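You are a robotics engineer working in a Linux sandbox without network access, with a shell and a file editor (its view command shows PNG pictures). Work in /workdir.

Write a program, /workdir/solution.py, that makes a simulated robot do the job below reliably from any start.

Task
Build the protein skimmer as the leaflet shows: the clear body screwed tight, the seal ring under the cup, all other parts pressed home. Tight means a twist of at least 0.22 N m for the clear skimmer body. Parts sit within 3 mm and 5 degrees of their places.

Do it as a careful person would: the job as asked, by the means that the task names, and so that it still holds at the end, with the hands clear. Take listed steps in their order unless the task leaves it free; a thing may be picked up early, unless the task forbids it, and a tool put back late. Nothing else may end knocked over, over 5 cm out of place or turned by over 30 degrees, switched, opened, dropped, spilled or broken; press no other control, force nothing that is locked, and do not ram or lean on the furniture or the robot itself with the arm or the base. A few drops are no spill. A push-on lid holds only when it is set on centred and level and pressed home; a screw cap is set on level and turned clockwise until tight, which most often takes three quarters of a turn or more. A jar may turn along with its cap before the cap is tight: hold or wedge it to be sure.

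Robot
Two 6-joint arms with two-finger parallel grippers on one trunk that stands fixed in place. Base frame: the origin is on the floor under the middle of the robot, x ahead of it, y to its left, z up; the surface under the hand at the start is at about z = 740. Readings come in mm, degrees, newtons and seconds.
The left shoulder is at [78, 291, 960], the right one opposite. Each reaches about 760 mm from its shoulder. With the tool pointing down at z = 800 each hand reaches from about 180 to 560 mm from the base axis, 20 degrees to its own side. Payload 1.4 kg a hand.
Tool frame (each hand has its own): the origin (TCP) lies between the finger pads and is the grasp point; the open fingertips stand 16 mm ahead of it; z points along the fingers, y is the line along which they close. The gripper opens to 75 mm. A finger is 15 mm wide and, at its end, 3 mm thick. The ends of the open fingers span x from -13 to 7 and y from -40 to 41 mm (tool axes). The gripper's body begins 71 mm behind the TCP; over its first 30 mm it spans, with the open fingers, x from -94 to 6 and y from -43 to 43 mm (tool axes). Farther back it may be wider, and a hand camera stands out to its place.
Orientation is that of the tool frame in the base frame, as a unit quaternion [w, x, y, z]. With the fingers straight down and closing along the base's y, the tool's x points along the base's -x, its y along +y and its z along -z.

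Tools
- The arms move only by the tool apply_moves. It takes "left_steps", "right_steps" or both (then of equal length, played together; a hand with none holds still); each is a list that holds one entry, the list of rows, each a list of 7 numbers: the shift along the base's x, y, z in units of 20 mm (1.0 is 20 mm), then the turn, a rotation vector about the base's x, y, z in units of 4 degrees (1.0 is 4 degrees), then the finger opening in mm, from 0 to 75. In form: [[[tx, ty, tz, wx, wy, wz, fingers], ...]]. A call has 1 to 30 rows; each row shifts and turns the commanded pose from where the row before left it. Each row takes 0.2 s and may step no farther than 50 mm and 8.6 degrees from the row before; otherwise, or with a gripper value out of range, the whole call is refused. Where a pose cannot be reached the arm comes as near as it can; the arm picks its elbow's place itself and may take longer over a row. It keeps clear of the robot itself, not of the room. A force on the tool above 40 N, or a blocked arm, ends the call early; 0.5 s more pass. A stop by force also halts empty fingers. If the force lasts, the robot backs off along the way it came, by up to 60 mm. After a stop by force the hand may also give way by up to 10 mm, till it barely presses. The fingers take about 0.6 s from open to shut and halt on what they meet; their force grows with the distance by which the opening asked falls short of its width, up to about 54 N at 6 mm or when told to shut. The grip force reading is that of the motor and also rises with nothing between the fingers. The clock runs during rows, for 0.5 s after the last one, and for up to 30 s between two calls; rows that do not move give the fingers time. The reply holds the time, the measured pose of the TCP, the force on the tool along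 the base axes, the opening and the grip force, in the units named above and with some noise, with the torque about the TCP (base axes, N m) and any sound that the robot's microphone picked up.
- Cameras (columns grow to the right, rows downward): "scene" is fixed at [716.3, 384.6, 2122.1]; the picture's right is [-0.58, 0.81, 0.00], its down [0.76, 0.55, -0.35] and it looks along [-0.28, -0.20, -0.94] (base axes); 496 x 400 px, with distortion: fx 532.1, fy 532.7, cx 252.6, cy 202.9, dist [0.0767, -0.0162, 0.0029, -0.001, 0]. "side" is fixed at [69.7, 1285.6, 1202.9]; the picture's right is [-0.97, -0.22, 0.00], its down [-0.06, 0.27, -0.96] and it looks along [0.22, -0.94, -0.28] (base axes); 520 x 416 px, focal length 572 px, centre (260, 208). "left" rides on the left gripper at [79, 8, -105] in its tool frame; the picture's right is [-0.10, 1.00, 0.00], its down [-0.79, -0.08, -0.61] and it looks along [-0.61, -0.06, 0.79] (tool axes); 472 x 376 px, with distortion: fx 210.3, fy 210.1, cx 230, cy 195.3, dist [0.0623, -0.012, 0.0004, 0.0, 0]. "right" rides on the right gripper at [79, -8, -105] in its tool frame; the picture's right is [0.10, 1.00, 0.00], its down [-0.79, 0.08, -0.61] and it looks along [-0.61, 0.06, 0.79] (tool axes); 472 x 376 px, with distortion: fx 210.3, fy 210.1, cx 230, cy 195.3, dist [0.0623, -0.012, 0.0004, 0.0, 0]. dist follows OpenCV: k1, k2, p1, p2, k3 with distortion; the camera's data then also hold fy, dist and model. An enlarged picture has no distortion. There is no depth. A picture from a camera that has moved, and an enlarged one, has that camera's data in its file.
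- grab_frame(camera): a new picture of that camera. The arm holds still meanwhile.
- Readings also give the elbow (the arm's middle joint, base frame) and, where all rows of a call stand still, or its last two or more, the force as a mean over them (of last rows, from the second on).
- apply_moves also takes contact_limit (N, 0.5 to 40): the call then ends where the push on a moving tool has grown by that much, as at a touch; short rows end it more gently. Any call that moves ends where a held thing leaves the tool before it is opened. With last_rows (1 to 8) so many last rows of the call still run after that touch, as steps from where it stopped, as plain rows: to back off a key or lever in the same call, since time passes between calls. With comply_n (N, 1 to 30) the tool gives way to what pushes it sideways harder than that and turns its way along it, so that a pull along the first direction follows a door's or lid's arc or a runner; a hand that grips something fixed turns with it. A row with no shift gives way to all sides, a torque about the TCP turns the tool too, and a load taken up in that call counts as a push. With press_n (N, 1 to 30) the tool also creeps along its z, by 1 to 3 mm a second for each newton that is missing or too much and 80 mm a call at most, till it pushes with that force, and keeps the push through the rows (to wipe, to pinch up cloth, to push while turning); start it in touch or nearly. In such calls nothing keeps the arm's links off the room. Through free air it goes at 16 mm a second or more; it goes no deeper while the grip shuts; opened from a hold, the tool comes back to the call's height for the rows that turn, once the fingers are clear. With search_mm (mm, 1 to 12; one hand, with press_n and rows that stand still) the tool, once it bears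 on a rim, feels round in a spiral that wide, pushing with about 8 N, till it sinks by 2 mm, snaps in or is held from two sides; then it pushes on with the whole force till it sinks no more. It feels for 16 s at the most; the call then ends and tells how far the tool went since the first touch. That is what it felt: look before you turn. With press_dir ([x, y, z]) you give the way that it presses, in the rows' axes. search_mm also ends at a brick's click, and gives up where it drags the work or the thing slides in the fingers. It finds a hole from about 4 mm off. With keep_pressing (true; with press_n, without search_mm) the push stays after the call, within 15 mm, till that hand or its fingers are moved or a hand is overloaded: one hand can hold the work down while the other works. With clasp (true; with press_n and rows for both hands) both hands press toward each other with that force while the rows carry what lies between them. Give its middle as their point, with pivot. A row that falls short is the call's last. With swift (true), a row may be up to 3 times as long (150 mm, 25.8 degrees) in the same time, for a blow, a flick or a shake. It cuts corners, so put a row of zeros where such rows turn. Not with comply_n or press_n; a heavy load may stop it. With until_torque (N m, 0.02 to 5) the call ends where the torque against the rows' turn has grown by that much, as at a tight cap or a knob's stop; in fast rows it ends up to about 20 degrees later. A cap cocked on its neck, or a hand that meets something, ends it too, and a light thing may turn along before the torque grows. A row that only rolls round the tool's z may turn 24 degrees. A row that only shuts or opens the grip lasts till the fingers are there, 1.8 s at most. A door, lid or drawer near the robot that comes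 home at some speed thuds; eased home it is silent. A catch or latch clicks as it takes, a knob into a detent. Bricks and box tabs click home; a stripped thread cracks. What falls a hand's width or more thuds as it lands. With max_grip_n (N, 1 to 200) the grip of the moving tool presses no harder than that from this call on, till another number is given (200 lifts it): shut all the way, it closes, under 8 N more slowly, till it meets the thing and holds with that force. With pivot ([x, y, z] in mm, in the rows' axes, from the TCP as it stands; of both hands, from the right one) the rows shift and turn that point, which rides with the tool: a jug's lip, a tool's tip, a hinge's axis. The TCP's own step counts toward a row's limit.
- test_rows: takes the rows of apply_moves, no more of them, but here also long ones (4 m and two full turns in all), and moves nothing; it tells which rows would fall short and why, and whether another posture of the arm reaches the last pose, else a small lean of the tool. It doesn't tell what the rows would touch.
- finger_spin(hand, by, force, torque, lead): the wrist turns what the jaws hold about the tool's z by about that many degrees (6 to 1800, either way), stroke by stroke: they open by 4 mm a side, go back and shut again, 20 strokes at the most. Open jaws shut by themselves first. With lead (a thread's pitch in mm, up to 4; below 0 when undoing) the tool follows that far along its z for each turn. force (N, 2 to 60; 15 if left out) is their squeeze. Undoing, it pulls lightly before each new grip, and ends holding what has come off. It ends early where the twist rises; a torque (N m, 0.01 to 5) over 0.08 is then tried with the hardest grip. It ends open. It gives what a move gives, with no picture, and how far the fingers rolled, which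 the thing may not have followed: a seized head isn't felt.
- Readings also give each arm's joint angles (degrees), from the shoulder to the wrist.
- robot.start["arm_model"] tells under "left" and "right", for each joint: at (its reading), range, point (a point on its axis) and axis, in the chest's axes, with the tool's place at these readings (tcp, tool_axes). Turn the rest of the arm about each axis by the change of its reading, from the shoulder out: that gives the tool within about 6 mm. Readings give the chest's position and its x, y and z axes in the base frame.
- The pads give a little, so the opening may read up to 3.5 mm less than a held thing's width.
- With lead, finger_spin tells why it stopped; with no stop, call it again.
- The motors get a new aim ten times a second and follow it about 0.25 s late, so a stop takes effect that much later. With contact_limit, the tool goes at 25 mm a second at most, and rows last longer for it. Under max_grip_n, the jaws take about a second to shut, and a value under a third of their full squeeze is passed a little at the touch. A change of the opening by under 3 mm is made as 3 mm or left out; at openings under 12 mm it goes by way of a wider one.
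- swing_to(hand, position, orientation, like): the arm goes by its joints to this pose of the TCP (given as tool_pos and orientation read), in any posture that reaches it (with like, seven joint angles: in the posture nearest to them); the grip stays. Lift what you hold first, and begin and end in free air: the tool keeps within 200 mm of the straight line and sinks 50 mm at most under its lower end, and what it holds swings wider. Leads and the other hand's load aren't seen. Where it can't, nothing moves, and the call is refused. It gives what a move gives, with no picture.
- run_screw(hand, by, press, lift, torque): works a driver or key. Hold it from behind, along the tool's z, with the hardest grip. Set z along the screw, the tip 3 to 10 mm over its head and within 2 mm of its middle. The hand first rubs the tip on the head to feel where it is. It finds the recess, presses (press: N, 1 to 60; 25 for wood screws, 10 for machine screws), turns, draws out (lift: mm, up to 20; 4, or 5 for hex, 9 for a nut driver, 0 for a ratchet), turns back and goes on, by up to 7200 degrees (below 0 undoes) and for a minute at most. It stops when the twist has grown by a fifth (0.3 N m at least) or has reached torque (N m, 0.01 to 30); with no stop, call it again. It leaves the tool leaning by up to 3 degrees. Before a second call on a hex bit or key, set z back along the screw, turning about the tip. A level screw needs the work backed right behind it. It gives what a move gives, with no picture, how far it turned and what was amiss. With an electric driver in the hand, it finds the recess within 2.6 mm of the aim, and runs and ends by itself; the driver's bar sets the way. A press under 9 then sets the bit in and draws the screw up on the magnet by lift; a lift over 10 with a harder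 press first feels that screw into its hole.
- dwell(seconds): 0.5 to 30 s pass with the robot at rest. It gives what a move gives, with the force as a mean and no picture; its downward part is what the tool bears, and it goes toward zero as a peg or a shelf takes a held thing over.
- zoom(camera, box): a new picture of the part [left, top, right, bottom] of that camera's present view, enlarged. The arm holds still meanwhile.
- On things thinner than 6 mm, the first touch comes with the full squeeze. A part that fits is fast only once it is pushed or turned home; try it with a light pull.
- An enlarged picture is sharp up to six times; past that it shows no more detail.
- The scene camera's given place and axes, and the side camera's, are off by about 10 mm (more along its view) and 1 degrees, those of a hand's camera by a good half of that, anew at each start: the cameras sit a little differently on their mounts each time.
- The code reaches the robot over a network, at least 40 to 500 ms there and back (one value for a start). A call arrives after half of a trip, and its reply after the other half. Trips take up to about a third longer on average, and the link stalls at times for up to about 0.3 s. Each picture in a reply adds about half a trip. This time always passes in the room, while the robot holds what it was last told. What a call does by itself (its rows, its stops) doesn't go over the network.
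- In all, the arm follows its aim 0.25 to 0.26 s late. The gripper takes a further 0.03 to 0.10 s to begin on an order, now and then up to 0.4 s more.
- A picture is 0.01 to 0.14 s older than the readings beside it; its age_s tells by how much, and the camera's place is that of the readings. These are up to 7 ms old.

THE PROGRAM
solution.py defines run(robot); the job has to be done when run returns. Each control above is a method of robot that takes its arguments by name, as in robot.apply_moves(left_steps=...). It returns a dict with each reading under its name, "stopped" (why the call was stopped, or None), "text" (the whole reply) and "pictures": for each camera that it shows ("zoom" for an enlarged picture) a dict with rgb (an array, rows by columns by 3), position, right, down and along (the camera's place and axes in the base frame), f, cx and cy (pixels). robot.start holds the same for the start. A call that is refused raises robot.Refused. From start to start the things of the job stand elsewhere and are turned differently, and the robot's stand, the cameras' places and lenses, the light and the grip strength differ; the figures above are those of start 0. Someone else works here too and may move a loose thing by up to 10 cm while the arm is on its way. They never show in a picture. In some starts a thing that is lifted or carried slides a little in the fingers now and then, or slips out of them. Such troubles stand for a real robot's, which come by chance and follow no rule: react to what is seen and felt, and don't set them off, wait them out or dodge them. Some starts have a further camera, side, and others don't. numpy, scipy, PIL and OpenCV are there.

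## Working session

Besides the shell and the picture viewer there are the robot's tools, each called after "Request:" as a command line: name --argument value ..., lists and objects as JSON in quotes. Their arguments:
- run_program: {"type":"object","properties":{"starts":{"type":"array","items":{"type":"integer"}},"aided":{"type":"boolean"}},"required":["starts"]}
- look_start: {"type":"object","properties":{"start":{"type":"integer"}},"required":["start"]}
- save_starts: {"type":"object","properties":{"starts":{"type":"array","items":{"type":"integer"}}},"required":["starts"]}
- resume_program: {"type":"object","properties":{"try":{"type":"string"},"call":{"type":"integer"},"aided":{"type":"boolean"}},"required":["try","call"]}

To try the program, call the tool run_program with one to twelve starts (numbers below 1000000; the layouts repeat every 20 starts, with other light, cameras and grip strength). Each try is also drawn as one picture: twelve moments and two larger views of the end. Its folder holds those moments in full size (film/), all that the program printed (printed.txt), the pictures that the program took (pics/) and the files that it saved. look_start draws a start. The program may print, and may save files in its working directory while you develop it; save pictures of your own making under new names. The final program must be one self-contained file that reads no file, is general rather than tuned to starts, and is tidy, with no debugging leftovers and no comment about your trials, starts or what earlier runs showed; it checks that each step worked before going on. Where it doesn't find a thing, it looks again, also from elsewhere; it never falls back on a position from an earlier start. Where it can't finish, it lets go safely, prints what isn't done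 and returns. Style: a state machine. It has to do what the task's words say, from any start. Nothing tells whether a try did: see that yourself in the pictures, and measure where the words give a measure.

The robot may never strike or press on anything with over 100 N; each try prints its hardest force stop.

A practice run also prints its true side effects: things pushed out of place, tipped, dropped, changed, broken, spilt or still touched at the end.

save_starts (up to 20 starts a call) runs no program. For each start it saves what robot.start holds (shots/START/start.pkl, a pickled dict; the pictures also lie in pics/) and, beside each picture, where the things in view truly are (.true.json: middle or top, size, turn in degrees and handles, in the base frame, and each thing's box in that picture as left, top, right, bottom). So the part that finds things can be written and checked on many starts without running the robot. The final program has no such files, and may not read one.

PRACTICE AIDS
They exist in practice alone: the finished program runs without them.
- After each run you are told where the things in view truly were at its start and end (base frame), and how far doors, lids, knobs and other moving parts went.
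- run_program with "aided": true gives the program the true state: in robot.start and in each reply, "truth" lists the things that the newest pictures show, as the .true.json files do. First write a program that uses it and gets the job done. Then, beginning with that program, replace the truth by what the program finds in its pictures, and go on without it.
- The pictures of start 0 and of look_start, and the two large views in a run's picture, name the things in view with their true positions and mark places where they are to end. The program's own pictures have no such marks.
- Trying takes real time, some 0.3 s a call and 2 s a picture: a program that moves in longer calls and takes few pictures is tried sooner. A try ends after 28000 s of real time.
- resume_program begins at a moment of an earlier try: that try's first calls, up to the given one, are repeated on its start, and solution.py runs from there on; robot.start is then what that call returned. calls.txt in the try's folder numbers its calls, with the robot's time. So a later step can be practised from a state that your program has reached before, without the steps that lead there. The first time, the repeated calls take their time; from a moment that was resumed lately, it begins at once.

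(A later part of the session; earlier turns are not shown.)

```bash
cd /workdir && ls && wc -l src/*.py && cat src/c_shapes.py
```

```text
build.sh
dev.sh
exp
pics
runs
shots
solution.py
src
src_old
start0
tmp
tr.sh
   209 src/a_geom.py
   202 src/b_solids.py
   107 src/c_shapes.py
   229 src/d_vision.py
   160 src/e_search.py
   204 src/f_belief.py
   204 src/g_arm.py
   165 src/h_eyes.py
   364 src/i_plan.py
   538 src/j_job.py
   137 src/z_dev.py
  2519 total
# ------------------------------------------------------------------ the parts
# Each round part has its origin in the middle of the end that goes down, and z along its axis.

PUMP_X, DRAIN_X = -66.1, 68.1
RING_X, TUBE_X = -30.0, 52.0

SHAPES = {
    "base": [
        box(WHITE, (-92, -49.8, 0), (92, 49.8, 12.2), 2.2),
        Lathe(WHITE, [(0, 12.2), (39, 12.2), (39, 33.4), (33.5, 33.4), (33.5, 43.8), (32.2, 45.1), (30.2, 45.1),
                      (30.2, 33.7), (9.8, 33.7), (9.8, 48), (5, 48), (5, 60.8), (3.6, 62.2), (0, 62.2)]),
        Lathe(WHITE, [(0, 12.2), (14, 12.2), (14, 44.1), (11.7, 44.1), (10.4, 42.7), (10.4, 28), (0, 28)],
              pose((DRAIN_X, 0, 0))),
        Lathe(WHITE, [(0, 34), (10, 34), (10, 55), (0, 55)], pose((0, 0, 23)) @ spin(1, 90 * DEG), fitted=False),
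        box(BLACK, (-90, -24.9, 12), (-42.2, 24.9, 50.1), 4.4),
        Lathe(GREY, [(0, 50.2), (9, 50.2), (9, 66), (5.45, 66), (4.25, 64.7), (4.25, 51), (0, 51)],
              pose((PUMP_X, 0, 0)))],
    "holder": [
        box(WOOD, (-75, -38, 0), (75, 38, 10)),
        box(WOOD, (-63, 9, 10), (3, 14.5, 19), fitted=False),
        box(WOOD, (-63, -14.5, 10), (3, -9, 19), fitted=False),
        Lathe(WOOD, [(5.3, 10), (11.7, 10), (11.7, 28), (5.3, 28)], pose((TUBE_X, 0, 0)))],
    "leaflet": [
        Block(WHITE, [(x, y, z) for x in (-210, 210) for y, z in ((-96.3, 0), (-96.3, 2), (52, 266), (54, 265))]),
        box(WHITE, (-210, -94, 0), (210, 97.5, 2))],
    "plate": [Lathe(RED, [(5.3, 0), (27, 0), (28, 1.2), (28, 4), (9, 4), (9, 20), (5.3, 20)])],
    "body": [
        Lathe(WHITE, [(34.3, 0), (39, 0), (39, 12.7), (34.3, 12.7)]),
        Lathe(WHITE, [(19, 112), (24.5, 112), (24.5, 117), (19, 117)]),
        Lathe(CLEAR, [(0, 12.7), (37.3, 12.7), (37.3, 42), (19.1, 100), (18.3, 112), (18.3, 135), (0, 135)])],
    "ring": [Lathe(BLACK, [(22 + 2.1 * math.sin(a), 2 - 2.1 * math.cos(a))
                           for a in np.arange(22.5, 360, 45) * DEG])],
    "cup": [
        Lathe(RED, [(18.6, 0), (24.1, 0), (24.1, 14.5), (18.6, 14.5)]),
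        Lathe(MILKY, [(0, 14.5), (29.5, 14.5), (29.5, 61.6), (26.45, 61.6), (26.45, 17.5), (0, 17.5)])],
    "lid": [Lathe(RED, [(0, 0), (25.6, 0), (25.6, 6.6), (29.5, 6.6), (29.5, 9.3), (6.5, 9.3), (6.5, 26), (0, 26)])],
    "pipe": [Lathe(GREY, [(7.5, 0), (10, 0), (10, 115), (7.5, 115)])],
    "knob": [Lathe(RED, [(10.3, 0.6), (14, 0.6), (14, 25.3), (12.5, 26.8), (0, 26.8), (0, 16), (10.3, 16)])],
    "tube": [Lathe(BLUE, [(2, 0), (3.9, 0), (3.9, 100), (2, 100)])],
    "muffler": [
        Lathe(WHITE, [(4.3, 14), (4.3, 1.2), (5.5, 0), (11.5, 0), (13, 1.5), (13, 38.1), (0, 38.1), (0, 14)]),
        Lathe(BLACK, [(0, 38.1), (13, 38.1), (13, 40.6), (11.6, 42), (0, 42)])],
}

# The slants of the axis, in degrees from upright, at which a thing can rest on the table; the usual one first.
RESTS = {"base": (0,), "holder": (0,), "leaflet": (0,), "plate": (0, 140, 180), "body": (99.7, 0), "ring": (0,),
         "cup": (0, 95, 180), "lid": (0, 144, 180), "pipe": (0, 90), "knob": (0, 90, 180), "tube": (90,),
         "muffler": (90, 0, 180)}
WEIGHTS = {"base": 6.5, "body": 1.7}  # N; the other parts hardly weigh an arm down
ROUND = [name for name, shape in SHAPES.items() if all(isinstance(solid, Lathe) for solid in shape)]


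def profile(name):
    return np.vstack([solid.a for solid in SHAPES[name]])


def middle(name):
    return EZ * (profile(name)[:, 1].max() / 2 if name in ROUND else 20.0)


def resting(name, slant, yaw=0.0, spot=(0.0, 0.0)):
    """The pose of a thing that rests on the table with its middle over a spot."""
    T = spin(2, yaw) @ spin(1, slant * DEG)
    lowest = (profile(name) @ vec(-abs(T[2, 0]), T[2, 2])).min() if slant else 0.0
    return shifted(T, vec(*spot, TABLE - lowest) - at(T, middle(name)) * LEVEL)


FINGER_END = [(-5, 0, 18.5), (7, 0, 18.5)]  # its corners in the tool's frame, as they touch things


def finger_shape(opening):
    shape = [box(FINGER, (-94, -48, -101), (6, 48, -66), fitted=False)]
    for sign in (1, -1):
        tip, knee, root, rail = ([(x, sign * (opening / 2 + y), z) for x in xs for y in ys] for z, xs, ys in (
            (16, (-5.2, 6.7), (-0.4, 2.3)), (-9, (-26.5, 6.3), (0.05, 7)),
            (-50, (-66.5, 6.5), (3.5, 23.8)), (-68, (-100, 6.5), (3.5, 24.5))))
        shape += [Block(FINGER, tip + knee, rounded=True), Block(FINGER, knee + root, rounded=True),
                  Block(FINGER, root + rail, fitted=False)]
    return shape


@functools.cache
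def hand_balls(opening):
    """Spheres (x, y, z, radius) in the tool's frame that fill the fingers, the gripper and the camera."""
    balls = [(x, y, -83, 17) for x in (-88, -62, -36, -10) for y in (-30, 0, 30)]
    balls += [(-44, 0, z, 32) for z in (-115, -145, -175, -190)]
    balls += [(x, 0, -127, 13) for x in (0, 22, 44, 66)] + [(88, 0, -122, 27)]
    for z, flare, thick in ((17.1, -6, 2.8), (13, -8, 3.2), (8, -12, 4), (0, -19, 5.3), (-9, -26.5, 7), (-19, -36, 11),
                            (-32, -49, 16.5), (-47, -64, 23), (-62, -92, 25)):
        r = thick / 2
        across = np.linspace(flare + r, 6.6 - r, 2 + int((6.6 - flare - thick) / max(7.0, thick)))
        balls += [(x, sign * (opening / 2 + r), z, r) for x in across for sign in (1, -1)]
    return np.array(balls)


@functools.cache
def skin(name):
    """Small spheres strewn over the edges of a part's hull."""
    points = Thing(SHAPES[name], None).corners()
    ends = points[ConvexHull(points).simplices]
    strewn = np.vstack([ends + s * (np.roll(ends, 1, 1) - ends) for s in np.arange(0, 1, 0.1)]).reshape(-1, 3)
    strewn = strewn[np.unique(np.round(strewn / 11), axis=0, return_index=True)[1]]
    return np.c_[strewn, np.full(len(strewn), 2.0)]


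TRUNK = Thing([box(BLACK, (-80, -445, 800), (165, 445, 866), fitted=False),
               box(BLACK, (-80, -50, 866), (30, 50, 1900), fitted=False)], np.eye(4))
```

```bash
cd /workdir && cat src/h_eyes.py
```

```text
# ------------------------------------------------------------------ looking

SEEN, MISSING, HIDDEN = "seen", "missing", "hidden"
FINEST = 0.2  # mm to a pixel; the shapes are not known any better


class Camera(Frame):
    def __init__(self, robot, belief, name, arm=None):
        self.robot, self.name, self.arm = robot, name, arm
        self.whole = View(robot.start["pictures"][name])
        self.bend = (robot.start["pictures"][name].get("dist", [0.0]))[0]
        T = arm.T @ inv(reported_pose(robot.start, name)) @ self.whole.T if arm else self.whole.T
        super().__init__(belief, T, arm and arm.linkage)
        self.loosen((4, 4, 8) if arm else (10, 10, 18), (0.6 if arm else 1.0) * DEG, T[:3, :3])

    def lens(self, T=None):
        """The whole view, for reckoning, from where the camera is or would be."""
        self.whole.T = self.T if T is None else T
        return self.whole

    def picture(self, pixels=None, least=1 / 6):
        """The whole picture, or the enlarged part of it that holds some pixels."""
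        if pixels is None:
            return self.robot.grab_frame(camera=self.name)["pictures"][self.name]
        whole = self.whole
        out = (pixels - whole.centre) / whole.f
        pixels = whole.centre + whole.f * out * (1 + self.bend * np.minimum((out ** 2).sum(1, keepdims=True), 2))
        low, high = pixels.min(0).clip(0, whole.size), pixels.max(0).clip(0, whole.size)
        size = whole.size * np.clip(((high - low) / whole.size).max(), least, 1)
        corner = ((low + high - size) / 2).clip(0, whole.size - size)
        return self.robot.zoom(camera=self.name, box=np.r_[corner, corner + size].round().astype(int).tolist())[
            "pictures"]["zoom"]

    def view(self, points=None, margin=0.0):
        """A new view: the whole one, or one of some points with a margin in mm around them."""
        if points is None:
            view = View(self.picture(), self.whole.table)
        else:
            around = self.T[:3, :2] @ np.array([(1, 1, -1, -1), (1, -1, 1, -1)]) * margin
            pixels = self.lens().project(points[:, None] + around.T).reshape(-1, 2)
            least = max(1 / 6, FINEST * self.whole.f / norm(points.mean(0) - self.T[:3, 3]))
            view = View(self.picture(pixels, least), self.whole.table)
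        view.T = self.T
        return view


class Eyes:
    """Fits the things that are expected to the pictures, and hands the results to the filter."""

    def __init__(self, robot, belief, parts, arms):
        self.belief, self.parts, self.arms = belief, parts, arms
        self.cameras = {name: Camera(robot, belief, name, arms.get(name)) for name in robot.start["pictures"]}

    def scenery(self, eye, without=()):
        """All that may hide something from an eye."""
        things = [part for part in self.parts.values() if part.known] + [TRUNK]
        for arm in self.arms.values():
            centres, radii = arm.balls(arm.q, laden=False)
            outer = (radii > 12.6) & (norm(centres - eye) > radii + 45)
            things += [arm.fingers, Thing([Balls(centres[outer], radii[outer])], np.eye(4))]
        return [thing for thing in things if thing not in without]

    def sight(self, view, camera, part, group=None):
        """Looks for a part where it should be in a view; or for a group of parts that shares its error."""
        view.T = camera.T
        others = self.scenery(view.origin, group or [part])
        thing = Thing(part.shape, part.T) if group is None else merged(group)
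        outline = Outline(view, thing, [thing] + others)
        if len(outline) < 14:
            return HIDDEN
        pivot = outline.points().mean(0)
        H, S = part.doubt(camera, pivot)
        pixel = norm(pivot - view.origin) / view.f
        across = 0.12 + 0.25 * pixel + (3.0 if group else 0.0)
        along = across + 0.004 * norm(pivot - view.origin)
        noise = spreads((across, across, along), 0.3 * DEG, turn_onto(EZ, unit(pivot - view.origin)))
        S = S + noise @ noise.T
        best = None
        for fit in attempts(view, thing, others, outline, np.linalg.cholesky(S), pivot):
            if best is None or fit.support - fit.surprise / 200 > best.support - best.surprise / 200:
                best = fit
            if best.support > 0.7 and best.surprise < 20:
                break
        if best.support < 0.42 or best.surprise > 40:
            return MISSING if len(outline) > 30 else HIDDEN
        self.belief.learn(H, S, best.twist, best.covariance)
        return SEEN

    def look(self, name, parts, points=None, margin=15.0):
        """Takes a picture of some points, or else of some parts, and looks for the parts in it in turn."""
        camera = self.cameras[name]
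        if points is None:
            points = np.vstack([at(part.T, part.corners()) for part in parts])
        view = camera.view(points, margin)
        return {part.name: self.sight(view, camera, part) for part in parts}

    def glance(self, name, lost=False):
        """Looks for everything in a whole picture; first for all of it together if the camera's pose is `lost`."""
        camera = self.cameras[name]
        view = camera.view()
        parts = [part for part in self.parts.values() if part.known and part.name != "leaflet"]
        loose = [part for part in parts if not part.parent]
        if lost and not (loose and self.sight(view, camera, loose[0], loose) == SEEN):
            return {}
        parts.sort(key=lambda part: norm(part.middle - view.origin) / np.ptp(part.corners(), axis=0).max())
        return {part.name: self.sight(view, camera, part) for part in parts}

    def likeliest(self, name, part, poses):
        """Which of some poses of a part suits a camera's picture best; the first has the benefit of the doubt."""
        view = self.cameras[name].view(at(np.array(poses), part.corners()).reshape(-1, 3), 8.0)
        others = self.scenery(view.origin, [part])
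        supports = np.array([Fit(view, Thing(part.shape, T), others, spreads(1.5, 3 * DEG), T[:3, 3],
                                 reaches=(12, 6, 3)).support for T in poses])
        supports[0] += 0.15
        return poses[supports.argmax()]

    def overview(self, name):
        """A view of the whole work area by a fixed camera, stitched from enlarged pictures."""
        camera = self.cameras[name]
        lens = camera.lens()
        area = np.stack(np.meshgrid(np.arange(150.0, 900, 40), np.arange(-740.0, 750, 40), [TABLE]), -1).reshape(-1, 3)
        pixels = lens.project(area)
        pixels = pixels[lens.shows(pixels)]
        across = math.ceil(norm(lens.origin - vec(450, 0, TABLE)) / lens.f / 1.2)
        size = lens.size / across
        tiles = [camera.picture(np.array([cell * size - 4, (cell + 1) * size + 4]))
                 for cell in np.unique(pixels // size, axis=0)]
        view = View(stitched(camera.picture(), tiles))
        view.T = camera.T
        return view

    def finds_on(self, name, part, parent, place):
        """Whether a camera sees a part at a place on another."""
        if parent.known:
            part.put(parent.T @ pose(place), parent)
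            part.loosen((2, 2, 1), 2 * DEG)
            part.found = True
            if self.look(name, [part])[part.name] == SEEN:
                return True
            part.forget()
        return False

    def finds_on_table(self, name, part, search):
        """Searches a camera's view for a part that rests on the table, and makes sure by a closer look."""
        camera = self.cameras[name]
        search.view.T = camera.T
        for score, T in search.find(part.name, self.scenery(camera.T[:3, 3]))[:3]:
            if score < 0.22:
                break
            part.stand(T, 60, 20 * DEG)
            part.pin(part.T, part.middle, (2, 2, 25), 2 * DEG, camera.T[:3, :3], camera)
            if self.look(name, [part])[part.name] != MISSING:
                return True
            part.forget()
        return False


def merged(things):
    """Several things as one."""
    shape = []
    for thing in things:
        for solid in map(copy.copy, thing.shape):
            solid.place = thing.T @ solid.place
            shape.append(solid)
    return Thing(shape, np.eye(4))
```

```bash
cd /workdir && sed -n 1,420p src/j_job.py
```

```text
# ------------------------------------------------------------------ the job

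SEARCH_ORDER = ("leaflet", "base", "holder", "ring", "tube", "body", "muffler", "lid", "plate", "knob", "cup", "pipe")
IN_HOLDER = {"ring": (RING_X, 0, 19), "tube": (TUBE_X, 0, 10)}
LOOKOUTS = ((290, 250, -15, 0), (350, 130, -85, 10), (340, 330, 35, 5), (330, 200, -20, 25))  # x, y, facing, lean
FAR_LOOKOUTS = ((420, 440, 15, 10), (440, 200, -15, 15), (280, 480, 60, 5), (250, 60, -70, 0))
PUSHES = (10, 17, 24, 30, 34)  # N
SCREW_STEP, PITCH = 3 * DEG, 3.0
SCREW_PUSH, HOLD_DOWN = 10.0, 28.0  # N at first and at most; the push keeps the base from turning along
SNUG, FIRM, TIGHT = 0.17, 0.33, 0.42  # N m as read, which includes up to 0.08 of friction in the wrist
MOST_TRIES, MOST_STROKES = 14, 20  # for one step of the leaflet


class Assembly:
    """The state machine. Each state is a method that returns the next one; Trouble leads to `recover`.

    survey > calibrate > explore > choose > reach > close_in > grasp
    grasp > set_down > choose                        to turn a part or to pass it to the other arm
    grasp > line_up > press > release > choose       the ring needs no pressing
    grasp > line_up > set_on > screw <> regrip > release > choose
    close_in > tamp > release > choose               if the ring hangs on the neck
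    choose > finish
    """

    def __init__(self, robot):
        self.robot = robot
        belief = Belief()
        self.parts = {name: Part(belief, name) for name in SHAPES}
        self.arms = {side: Arm(robot, belief, side) for side in SHOULDER}
        self.eyes = Eyes(robot, belief, self.parts, self.arms)
        self.planner = Planner(self.parts, self.arms)
        self.todo = list(SEATS)
        self.tally = collections.Counter()  # of tries, troubles, pushes and strokes in the present step
        self.calibrated = self.sited = False
        self.part, self.arm, self.helper, self.move = self.parts["base"], self.arms["left"], None, None

    def run(self, state=None):
        state = state or self.survey
        while state:
            try:
                state = state()
            except (Trouble, self.robot.Refused) as trouble:
                print(f"{state.__name__}: {trouble}")
                self.tally.update(("tries", "troubles"))
                state = self.recover if self.tally["tries"] < MOST_TRIES else self.give_up

    # ---- moving

    def go(self, arm, T):
        arm.travel(self.planner.route(arm, arm.linkage.solve(T)))

    def park(self, arm):
        goal = joints(arm.side, tool_pose((150, 520 * arm.sign, 1020), -15 * DEG * arm.sign, 22 * DEG))
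        if np.abs(arm.q - goal).max() > 5 * DEG:
            arm.travel(self.planner.route(arm, goal))

    def go_to_lookout(self, arm, x, y, facing, lean):
        self.go(arm, tool_pose((x, y * arm.sign, 1000), facing * DEG * arm.sign, lean * DEG))

    def post_helper(self, tool, rise):
        """The other hand takes up a place from which it sees the joint from the side."""
        helper, seat = self.planner.other(self.arm), SEATS[self.part.name]
        mouth = self.seat(seat.mouth)
        marks = at(mouth, heading(np.arange(8) * 45 * DEG) * (seat.radius + 6) + 2 * EZ)
        postures = self.arm.linkage.solve(np.array([tool, shifted(tool, rise * EZ), backed(tool, BACK_OFF)]))
        helper.opening, self.helper = 75.0, None
        for q in self.planner.lookout(helper, mouth[:3, 3], marks, postures):
            with contextlib.suppress(Trouble):
                helper.travel(self.planner.route(helper, q))
                self.eyes.glance(helper.side)
                self.helper = helper
                return
        self.park(helper)

    def draw_back(self):
        """Draws the hand back along its fingers, as far as the joints allow."""
        tools = np.array([backed(self.arm.T, far) for far in np.linspace(BACK_OFF, LEAST_BACK_OFF, 4)])
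        fine = joint_room(self.arm.linkage.solve(tools[:-1])) > 2 * DEG
        self.arm.glide(tools[np.r_[fine, True].argmax()], step=6.0)

    def bear(self, start, end):
        """Changes the push on the part, along the axis of its seat, from one force to another."""
        goal = self.on_axis()
        forces = np.linspace(start, end, 2 + int(abs(end - start) / 3))[1:]
        self.arm.trace([self.tool_for(goal)] * len(forces), -forces[:, None] * goal[:3, 2], goal[:3, 3])

    # ---- the part and its seat

    def seat(self, height=None):
        """The pose of the part on the axis of its seat: at home, or at a height."""
        seat = SEATS[self.part.name]
        return self.parts[seat.onto].T @ pose((seat.x, 0, seat.home if height is None else height))

    def misfit(self):
        """How far the part is beside the axis of its seat, how far above home, and how far tilted in degrees."""
        local = inv(self.seat()) @ self.part.T
        return vec(norm(local[:2, 3]), local[2, 3], angle_between(local[:3, 2], EZ) / DEG)

    def entered(self):
        """Whether the part has gone in at the mouth of its seat."""
        seat = SEATS.get(self.part.name)
        return bool(seat) and (np.abs(self.misfit()) < (5, seat.mouth - seat.home - 2.5, 10)).all()

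    def aligned(self, goal):
        """The part's pose at a goal; a round part keeps its spin."""
        part = self.part
        return pose(goal[:3, 3], turn_onto(part.axis, goal[:3, 2]) @ part.T[:3, :3]) if part.name in ROUND else goal

    def tool_for(self, goal):
        return self.aligned(goal) @ inv(self.part.local)

    def on_axis(self):
        """The pose on the axis of the seat that is nearest to the part."""
        return self.aligned(self.seat(SEATS[self.part.name].home + self.misfit()[1]))

    # ---- looking

    def watch(self, camera, part):
        """Makes sure that a thing is where it is thought to be."""
        if part.slant > 45:
            part.jostle(0.7, DEG)
        if self.eyes.look(camera, [part])[part.name] == MISSING:
            raise Trouble(f"the {part.name} is not where it was")

    def look_about(self):
        """The working hand takes its bearings, and the scene camera checks on loose things that it misses."""
        for name, result in self.eyes.glance(self.arm.side).items():
            if result == MISSING and not self.parts[name].parent and not self.tally["troubles"]:
                self.watch("scene", self.parts[name])

    def missing(self):
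        return [self.parts[name] for name in SEARCH_ORDER if not self.parts[name].known]

    def seek(self, camera, view):
        """Looks for the missing things: in the holder, on their seats and all over the table."""
        search = Search(view)
        for part in self.missing():
            places = [("holder", IN_HOLDER[part.name])] if part.name in IN_HOLDER else []
            if part is self.part and part.name in self.todo:
                seat = SEATS[part.name]
                places.append((seat.onto, (seat.x, 0, seat.home + 2)))
            if part.known or any(self.eyes.finds_on(camera, part, self.parts[on], place) for on, place in places):
                continue
            if part.name in self.todo or part.name not in SEATS:
                self.eyes.finds_on_table(camera, part, search)
        return search

    def allow_slide(self, shift, turn):
        """The held part may have slid between the pads."""
        T = self.arm.T
        droop = turn if self.move.grasp.out else 0.2 * DEG
        self.part.loosen((shift, 0.1, shift), (droop, turn, 0.2 * DEG), T[:3, :3], at(T, PINCH))

    def check_load(self):
        """Finds out how the part lies in the fingers."""
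        for shift, turn in ((1, 2 * DEG), (3, 9 * DEG)):
            self.allow_slide(shift, turn)
            if self.eyes.look(self.arm.side, [self.arm.fingers, self.part])[self.part.name] != MISSING:
                return

    def measure(self, closely):
        """Looks at the part and its seat with both hands' cameras, and tells whether any sees the part."""
        seat = SEATS[self.part.name]
        onto = self.parts[seat.onto]
        rim = heading(np.arange(8) * 45 * DEG) * seat.radius
        points = np.vstack([at(self.seat(seat.mouth - 8), rim), at(self.part.T, rim + 8 * EZ), at(self.part.T, rim)])
        if not closely:
            points = np.vstack([at(thing.T, thing.corners()) for thing in (onto, self.part)])
        things = [self.parts["base"]] * (seat.onto != "base") + [onto, self.part]
        seen = [self.eyes.look(arm.side, things, points, 8.0) for arm in (self.arm, self.helper) if arm]
        results = {view[onto.name] for view in seen}
        if MISSING in results and SEEN not in results and not any(view["base"] == SEEN for view in seen):
            raise Trouble(f"the {onto.name} is not where it was")
        return any(view[self.part.name] == SEEN for view in seen)

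    # ---- gripping

    def take_hold(self):
        """Shuts the fingers on the part, which centres it between them."""
        arm, part, grasp = self.arm, self.part, self.move.grasp
        arm.grip(0)
        if not 0.8 * grasp.width - 1.5 < arm.width < grasp.width + 2.5:
            raise Trouble(f"the fingers have missed the {part.name}")
        arm.held, arm.held_width = part, arm.width
        part.hand_over(arm.linkage)
        part.loosen((1, 3, 0.5), 2 * DEG, arm.T[:3, :3], at(arm.T, PINCH))
        jaws = arm.T[:3, 1]
        pinched = at(part.T, EX * grasp.x + EZ * at(inv(part.local), PINCH + EZ * grasp.shallow)[2])
        pinched += jaws * math.copysign(grasp.out, jaws @ (arm.T[:3, 3] - pinched))
        centred = turned(part.T, turn_onto(part.axis, unit(part.axis - jaws * (jaws @ part.axis))), pinched)
        part.pin(shifted(centred, jaws * (jaws @ (arm.T[:3, 3] - pinched))), pinched, (50, 0.4, 50),
                 (0.7 * DEG, 1, 0.7 * DEG), arm.T[:3, :3], arm.linkage)

    def let_go(self, parent):
        """Opens the fingers. A body that is left on its thread is known to be in line with the base."""
        arm, part = self.arm, self.part
        arm.held = None
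        part.hand_over(parent)
        arm.grip(self.move.grasp.opening)
        if parent and part.name == "body":
            part.loosen(3, 2 * DEG)
            part.pin(self.on_axis(), part.origin, (0.2, 0.2, 9), (0.2 * DEG, 0.2 * DEG, 9), other=parent)

    # ---- states: finding things

    def survey(self):
        """With the arms out of the way: makes sure of the known things, and searches for the others."""
        for arm in self.arms.values():
            self.park(arm)
        for name in SEARCH_ORDER:
            part = self.parts[name]
            if part.known and part is not self.arm.held and (name in self.todo or name not in SEATS):
                part.jostle(3, 3 * DEG)
                if self.eyes.look("scene", [part])[name] == MISSING:
                    part.forget()
        self.sited &= self.parts["base"].known
        if self.missing():
            self.planner.near_edge = self.seek("scene", self.eyes.overview("scene")).near_edge()
        return self.explore if self.calibrated else self.calibrate

    def calibrate(self):
        """Each hand looks at its fingers, and at the table from a few postures."""
        for arm in self.arms.values():
            tips = at(arm.T, [(x, y, z) for x, z in ((7, 16), (-40, -25)) for y in (-45, 45)])
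            for _ in range(2):
                self.eyes.look(arm.side, [arm.fingers], tips)
            lost = True
            for lookout in LOOKOUTS:
                self.go_to_lookout(arm, *lookout)
                lost = not self.eyes.glance(arm.side, lost) and lost
            if lost:
                raise Trouble(f"the {arm.side} hand's camera finds nothing")
            self.park(arm)
        self.calibrated = True
        return self.explore

    def explore(self):
        """Searches from elsewhere for what the scene camera has not found: from the side, and by the hands."""
        def complete():
            return all(self.parts[name].known for name in ["base", *self.todo])

        if not complete() and "side" in self.eyes.cameras and self.eyes.glance("side", lost=True):
            self.seek("side", self.eyes.overview("side"))
        for arm in self.arms.values():
            for lookout in LOOKOUTS + FAR_LOOKOUTS:
                if not complete():
                    self.go_to_lookout(arm, *lookout)
                    self.eyes.glance(arm.side)
                    self.seek(arm.side, self.eyes.cameras[arm.side].view())
            self.park(arm)
        return self.choose

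    # ---- states: taking a part

    def choose(self):
        """Decides what to move next, with which arm, and where to."""
        if not self.todo:
            return self.finish
        self.tally["tries"] += 1
        if self.tally["tries"] > MOST_TRIES:
            return self.give_up
        for name in ("base", self.todo[0]):
            if not self.parts[name].known:
                raise Trouble(f"the {name} is nowhere to be seen")
        bare = "plate" in self.todo and self.parts["plate"].parent is not self.parts["base"]
        move = self.planner.base_move(self.todo) if bare and not self.sited else None
        self.sited = move is None
        if self.arm.held:
            return self.line_up if self.sited and self.move.goal is None else self.put_by
        if self.todo[0] == "ring" and self.parts["ring"].parent is self.parts["body"]:
            jaws = heading(azimuth(self.parts["ring"].axis) + self.tally["tamps"] // 2 * 60 * DEG)
            self.part, self.move = self.parts["body"], self.planner.astride(jaws)
        else:
            self.part = self.parts["base" if move else self.todo[0]]
            self.move = move or self.planner.next_move(self.part.name)
        self.arm, self.helper = self.arms[self.move.side], None
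        return self.reach

    def reach(self):
        """Brings the open fingers around the part, looking at it on the way."""
        arm, part, hold = self.arm, self.part, self.move.hold
        self.park(self.planner.other(arm))
        arm.opening = self.move.grasp.opening
        high = shifted(backed(part.T @ hold, BACK_OFF), LIFT * EZ)
        if joint_room(arm.linkage.solve(high)) > 3 * DEG:
            self.go(arm, high)
            self.look_about()
            self.watch(arm.side, part)
        self.go(arm, backed(part.T @ hold, BACK_OFF))
        self.watch(arm.side, part)
        goal = backed(part.T @ hold, 26)
        arm.settle(goal, at(goal, PINCH), goal[:3, 2], (2, 3), tries=2)
        self.watch(arm.side, part)
        arm.glide(backed(part.T @ hold, 4), step=3.0)
        return self.close_in

    def close_in(self):
        """Puts the pads right where they are to pinch."""
        arm, part = self.arm, self.part
        for _ in range(3):
            goal = part.T @ self.move.hold
            arm.settle(goal, at(goal, PINCH), goal[:3, 2], (1.3, 1.2))
            self.watch(arm.side, part)
            if (arm.miss(part.T @ self.move.hold, at(goal, PINCH), goal[:3, 2]) < (2.0, 1.8)).all():
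                break
        if self.move.grasp.dip:
            arm.glide(shifted(part.T @ self.move.hold, -self.move.grasp.dip * EZ), step=1.0)
        return self.tamp if self.move.grasp == COLLAR else self.grasp

    def grasp(self):
        """Takes the part and lifts it, unless it is in its seat already."""
        entered = self.entered()
        self.take_hold()
        self.arm.heard = ""
        if entered:
            return self.screw if self.part.name == "body" else self.press
        self.arm.glide(shifted(self.arm.T, LIFT * EZ), step=5.0)
        self.check_load()
        return self.line_up if self.move.goal is None else self.set_down

    def put_by(self):
        """Finds a place for a part that can't go where it was meant to."""
        self.move = self.planner.lay_by(self.arm, self.move.grasp)
        return self.set_down

    def set_down(self):
        """Stands or lays the part on the table."""
        arm, part, goal = self.arm, self.part, self.move.goal
        cost, tool = self.planner.placing(arm, self.move.grasp, goal, LIFT)
        if cost == np.inf:
            return self.put_by
        self.go(arm, shifted(tool, (LIFT - 5) * EZ))
        self.check_load()
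        self.look_about()
        tool = shifted(self.tool_for(goal), arm.overhang * EZ)
        arm.settle(shifted(tool, 10 * EZ), at(goal, middle(part.name)), -EZ, (2, 2))
        arm.glide(shifted(tool, -2 * EZ), step=2.0)
        if arm.weight:
            arm.trace([arm.T] * 2, -arm.weight * EZ, part.middle)
        self.let_go(None)
        self.draw_back()
        self.sited |= part.name == "base"
        part.loosen(2, 3 * DEG, pivot=part.middle)
        part.pin(part.rest_pose(), part.middle, (50, 50, 0.2), (0.2 * DEG, 0.2 * DEG, 1))
        if part.slant > 45:
            part.jostle(8, 6 * DEG)
            self.eyes.look("scene", [part])
        self.watch(arm.side, part)
        return self.choose

    # ---- states: fitting it

    def line_up(self):
        """Brings the part just over its seat, guided by both hands' cameras."""
        arm, part, seat = self.arm, self.part, SEATS[self.part.name]
        rise = seat.clear - seat.home + HOVER
        cost, tool = self.planner.placing(arm, self.move.grasp, self.seat(seat.home + seat.drop), rise)
        if cost == np.inf:
            return self.put_by
        self.go(arm, shifted(tool, rise * EZ))
        self.check_load()
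        self.watch(arm.side, self.parts["base"])
        self.post_helper(tool, rise)
        self.allow_slide(1, 2 * DEG)
        self.measure(False)
        if seat.clear > seat.mouth:
            self.hover(seat.clear + 4, 2.0)
        if part.name == "ring":  # it falls down the neck by itself
            self.hover(seat.mouth + arm.overhang + 2.5, 0.55)
            return self.release
        self.hover(seat.mouth + 4, 0.8)
        return self.set_on if part.name == "body" else self.press

    def hover(self, height, tolerance):
        """Holds the part on the axis of its seat at a height."""
        arm = self.arm
        for _ in range(4):
            goal = self.seat(height)
            arm.settle(self.tool_for(goal), goal[:3, 3], -goal[:3, 2], (tolerance, 2.5))
            self.allow_slide(0.3, 0.5 * DEG)
            if not self.measure(True):
                self.check_load()
            goal = self.seat(height)
            if arm.miss(self.tool_for(goal), goal[:3, 3], goal[:3, 2])[0] < 1.3 * tolerance:
                return

    def press(self):
        """Pushes the part home, harder and harder till it snaps in."""
        arm, force = self.arm, 0
        arm.glide(self.tool_for(self.seat()), step=1.5)
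        if not self.entered():
            return self.feel
        for more in PUSHES:
            if "snap" in arm.heard:
                break
            self.bear(force, more)
            force = more
        self.bear(force, 0)
        self.tally["pushes"] += 1
        if "snap" not in arm.heard and self.tally["pushes"] < 2:
            raise Trouble(f"the {self.part.name} has not snapped in")
        return self.release

    def feel(self):
        """The part bears on the rim of its seat, so it feels round for the way in."""
        arm = self.arm
        self.bear(0, 0)
        arm.send([joints(arm.side, arm.command)] * 3, press_n=8, search_mm=5, press_dir=[0.0, 0.0, -1.0])
        arm.pin_command()
        if self.misfit()[1] > SEATS[self.part.name].mouth - SEATS[self.part.name].home - 2.5:
            raise Trouble(f"the {self.part.name} does not go in")
        self.allow_slide(2, 3 * DEG)
        self.part.pin(self.on_axis(), self.part.origin, (0.3, 0.3, 9), 1, other=self.parts["base"])
        return self.press

    def tamp(self):
        """The fingers centre the ring by closing on the collar below it, and then push it down from the rim."""
        arm, tool = self.arm, self.part.T @ self.move.hold
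        self.part = self.parts["ring"]
        self.tally["tamps"] += 1
```

```bash
cd /workdir && sed -n 415,540p src/j_job.py
```

```text
    def tamp(self):
        """The fingers centre the ring by closing on the collar below it, and then push it down from the rim."""
        arm, tool = self.arm, self.part.T @ self.move.hold
        self.part = self.parts["ring"]
        self.tally["tamps"] += 1
        arm.grip(COLLAR.width - 2)
        arm.grip(60)
        over = shifted(tool, 36 * EZ)
        arm.glide(over, step=4.0)
        arm.settle(over, at(over, PINCH), -EZ, (1, 2))
        arm.grip(36)
        arm.glide(shifted(tool, 24.5 * EZ), step=1.5)
        arm.glide(over, step=4.0)
        return self.release

    def set_on(self):
        """Lowers the body on to its thread."""
        self.arm.glide(self.tool_for(self.seat(SEATS["body"].home + 4)), step=1.5)
        self.measure(True)
        if not self.entered():
            raise Trouble("the body does not go on to its thread")
        self.park(self.planner.other(self.arm))
        self.helper = None
        return self.screw

    def screw(self):
        """One clockwise stroke. Toward the end of the thread it goes step by step, reading the twist after each."""
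        arm, seat, push = self.arm, self.on_axis(), SCREW_PUSH
        self.tally["strokes"] += 1
        if self.tally["strokes"] % MOST_STROKES == 0:
            raise Trouble("the body does not get tight")
        tools = self.planner.sweep(arm, self.tool_for(seat), seat, -SCREW_STEP)[1:]
        free = (min(self.misfit()[1], 4.5) - 1.8) / PITCH * 2 * math.pi / SCREW_STEP
        self.bear(0, push)
        while len(tools):
            count = int(np.clip(free, 1, 15))
            arm.trace(tools[:count], -push * seat[:3, 2], seat[:3, 3])
            tools, free, twist = tools[count:], free - count, arm.torque @ seat[:3, 2]
            self.tally["firm"] += twist > FIRM
            if twist > TIGHT or self.tally["firm"] > 3:
                self.bear(push, 0)
                return self.release
            if twist > SNUG:
                free, push = 0, min(push + 5, HOLD_DOWN)
        self.bear(push, 0)
        return self.regrip

    def regrip(self):
        """The open fingers go back round the body for the next stroke."""
        arm, part, base = self.arm, self.part, self.parts["base"]

        def straight_over():
            spun = azimuth((inv(part.T) @ arm.T)[:3, 0]) + math.pi
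            return part.T @ GRASPS["body"][0].hold(spun)

        self.let_go(base)
        base.jostle(1.5, 3 * DEG)
        arm.trace(self.planner.sweep(arm, shifted(straight_over(), 3 * EZ), part.T, 7 * DEG))
        self.measure(False)
        goal = straight_over()
        arm.settle(goal, at(goal, PINCH), goal[:3, 2], (1.2, 1.5))
        self.take_hold()
        return self.screw

    def release(self):
        """Lets go of the part and checks where it sits."""
        part, onto = self.part, self.parts[SEATS[self.part.name].onto]
        self.let_go(onto)
        self.draw_back()
        self.parts["base"].jostle(*((2, 6 * DEG) if part.name == "body" else (1, 0.7 * DEG)))
        if part.name == "ring":
            self.watch(self.arm.side, onto)
            askew = self.seat(127) @ spin(2, np.arange(0, 360, 45) * DEG) @ spin(1, 18 * DEG)
            part.put(self.eyes.likeliest(self.arm.side, part, [self.seat(), *askew]), onto)
        part.loosen((1, 1, 3), 2 * DEG)
        seen = [self.measure(closely) for closely in (False, True)]
        if not any(seen) or (np.abs(self.misfit()) > ((4, 4, 6) if "snap" in self.arm.heard else (3, 2.5, 5))).any():
            if part.name == "ring" and self.tally["tamps"] < 4:
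                return self.choose
            raise Trouble(f"the {part.name} does not sit as it should")
        part.pin(self.aligned(self.seat()), part.origin, 0.3, (0.3 * DEG, 0.3 * DEG, 9), other=onto)
        self.todo.remove(part.name)
        self.tally.clear()
        self.planner.mishaps.clear()
        return self.choose

    # ---- states: trouble and the end

    def recover(self):
        """Gets the working hand clear. It leaves a part that is in its seat, and keeps one that is not."""
        arm, self.helper = self.arm, None
        self.planner.mishaps.append(arm.T)
        for each in self.arms.values():
            each.pin_command()
        if arm.held and self.entered():
            self.let_go(self.parts[SEATS[self.part.name].onto])
            self.part.loosen(1, 2 * DEG)
        elif self.move and not arm.held:
            arm.grip(max(arm.opening, self.move.grasp.opening))
        way_out = self.planner.way_out(arm)
        if way_out is not None:
            arm.glide(way_out, step=6.0)
        return self.survey

    def give_up(self):
        """Sets down what is held and takes the hands away."""
        with contextlib.suppress(Trouble, self.robot.Refused):
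            self.recover()
        for _ in range(3):
            with contextlib.suppress(Trouble, self.robot.Refused):
                if self.arm.held:
                    self.put_by()()
        return self.finish

    def finish(self):
        for arm in self.arms.values():
            with contextlib.suppress(Trouble, self.robot.Refused):
                self.park(arm)
        print("Not fitted: " + ", ".join(self.todo) if self.todo else "The skimmer is built.")


def run(robot):
    Assembly(robot).run()
```

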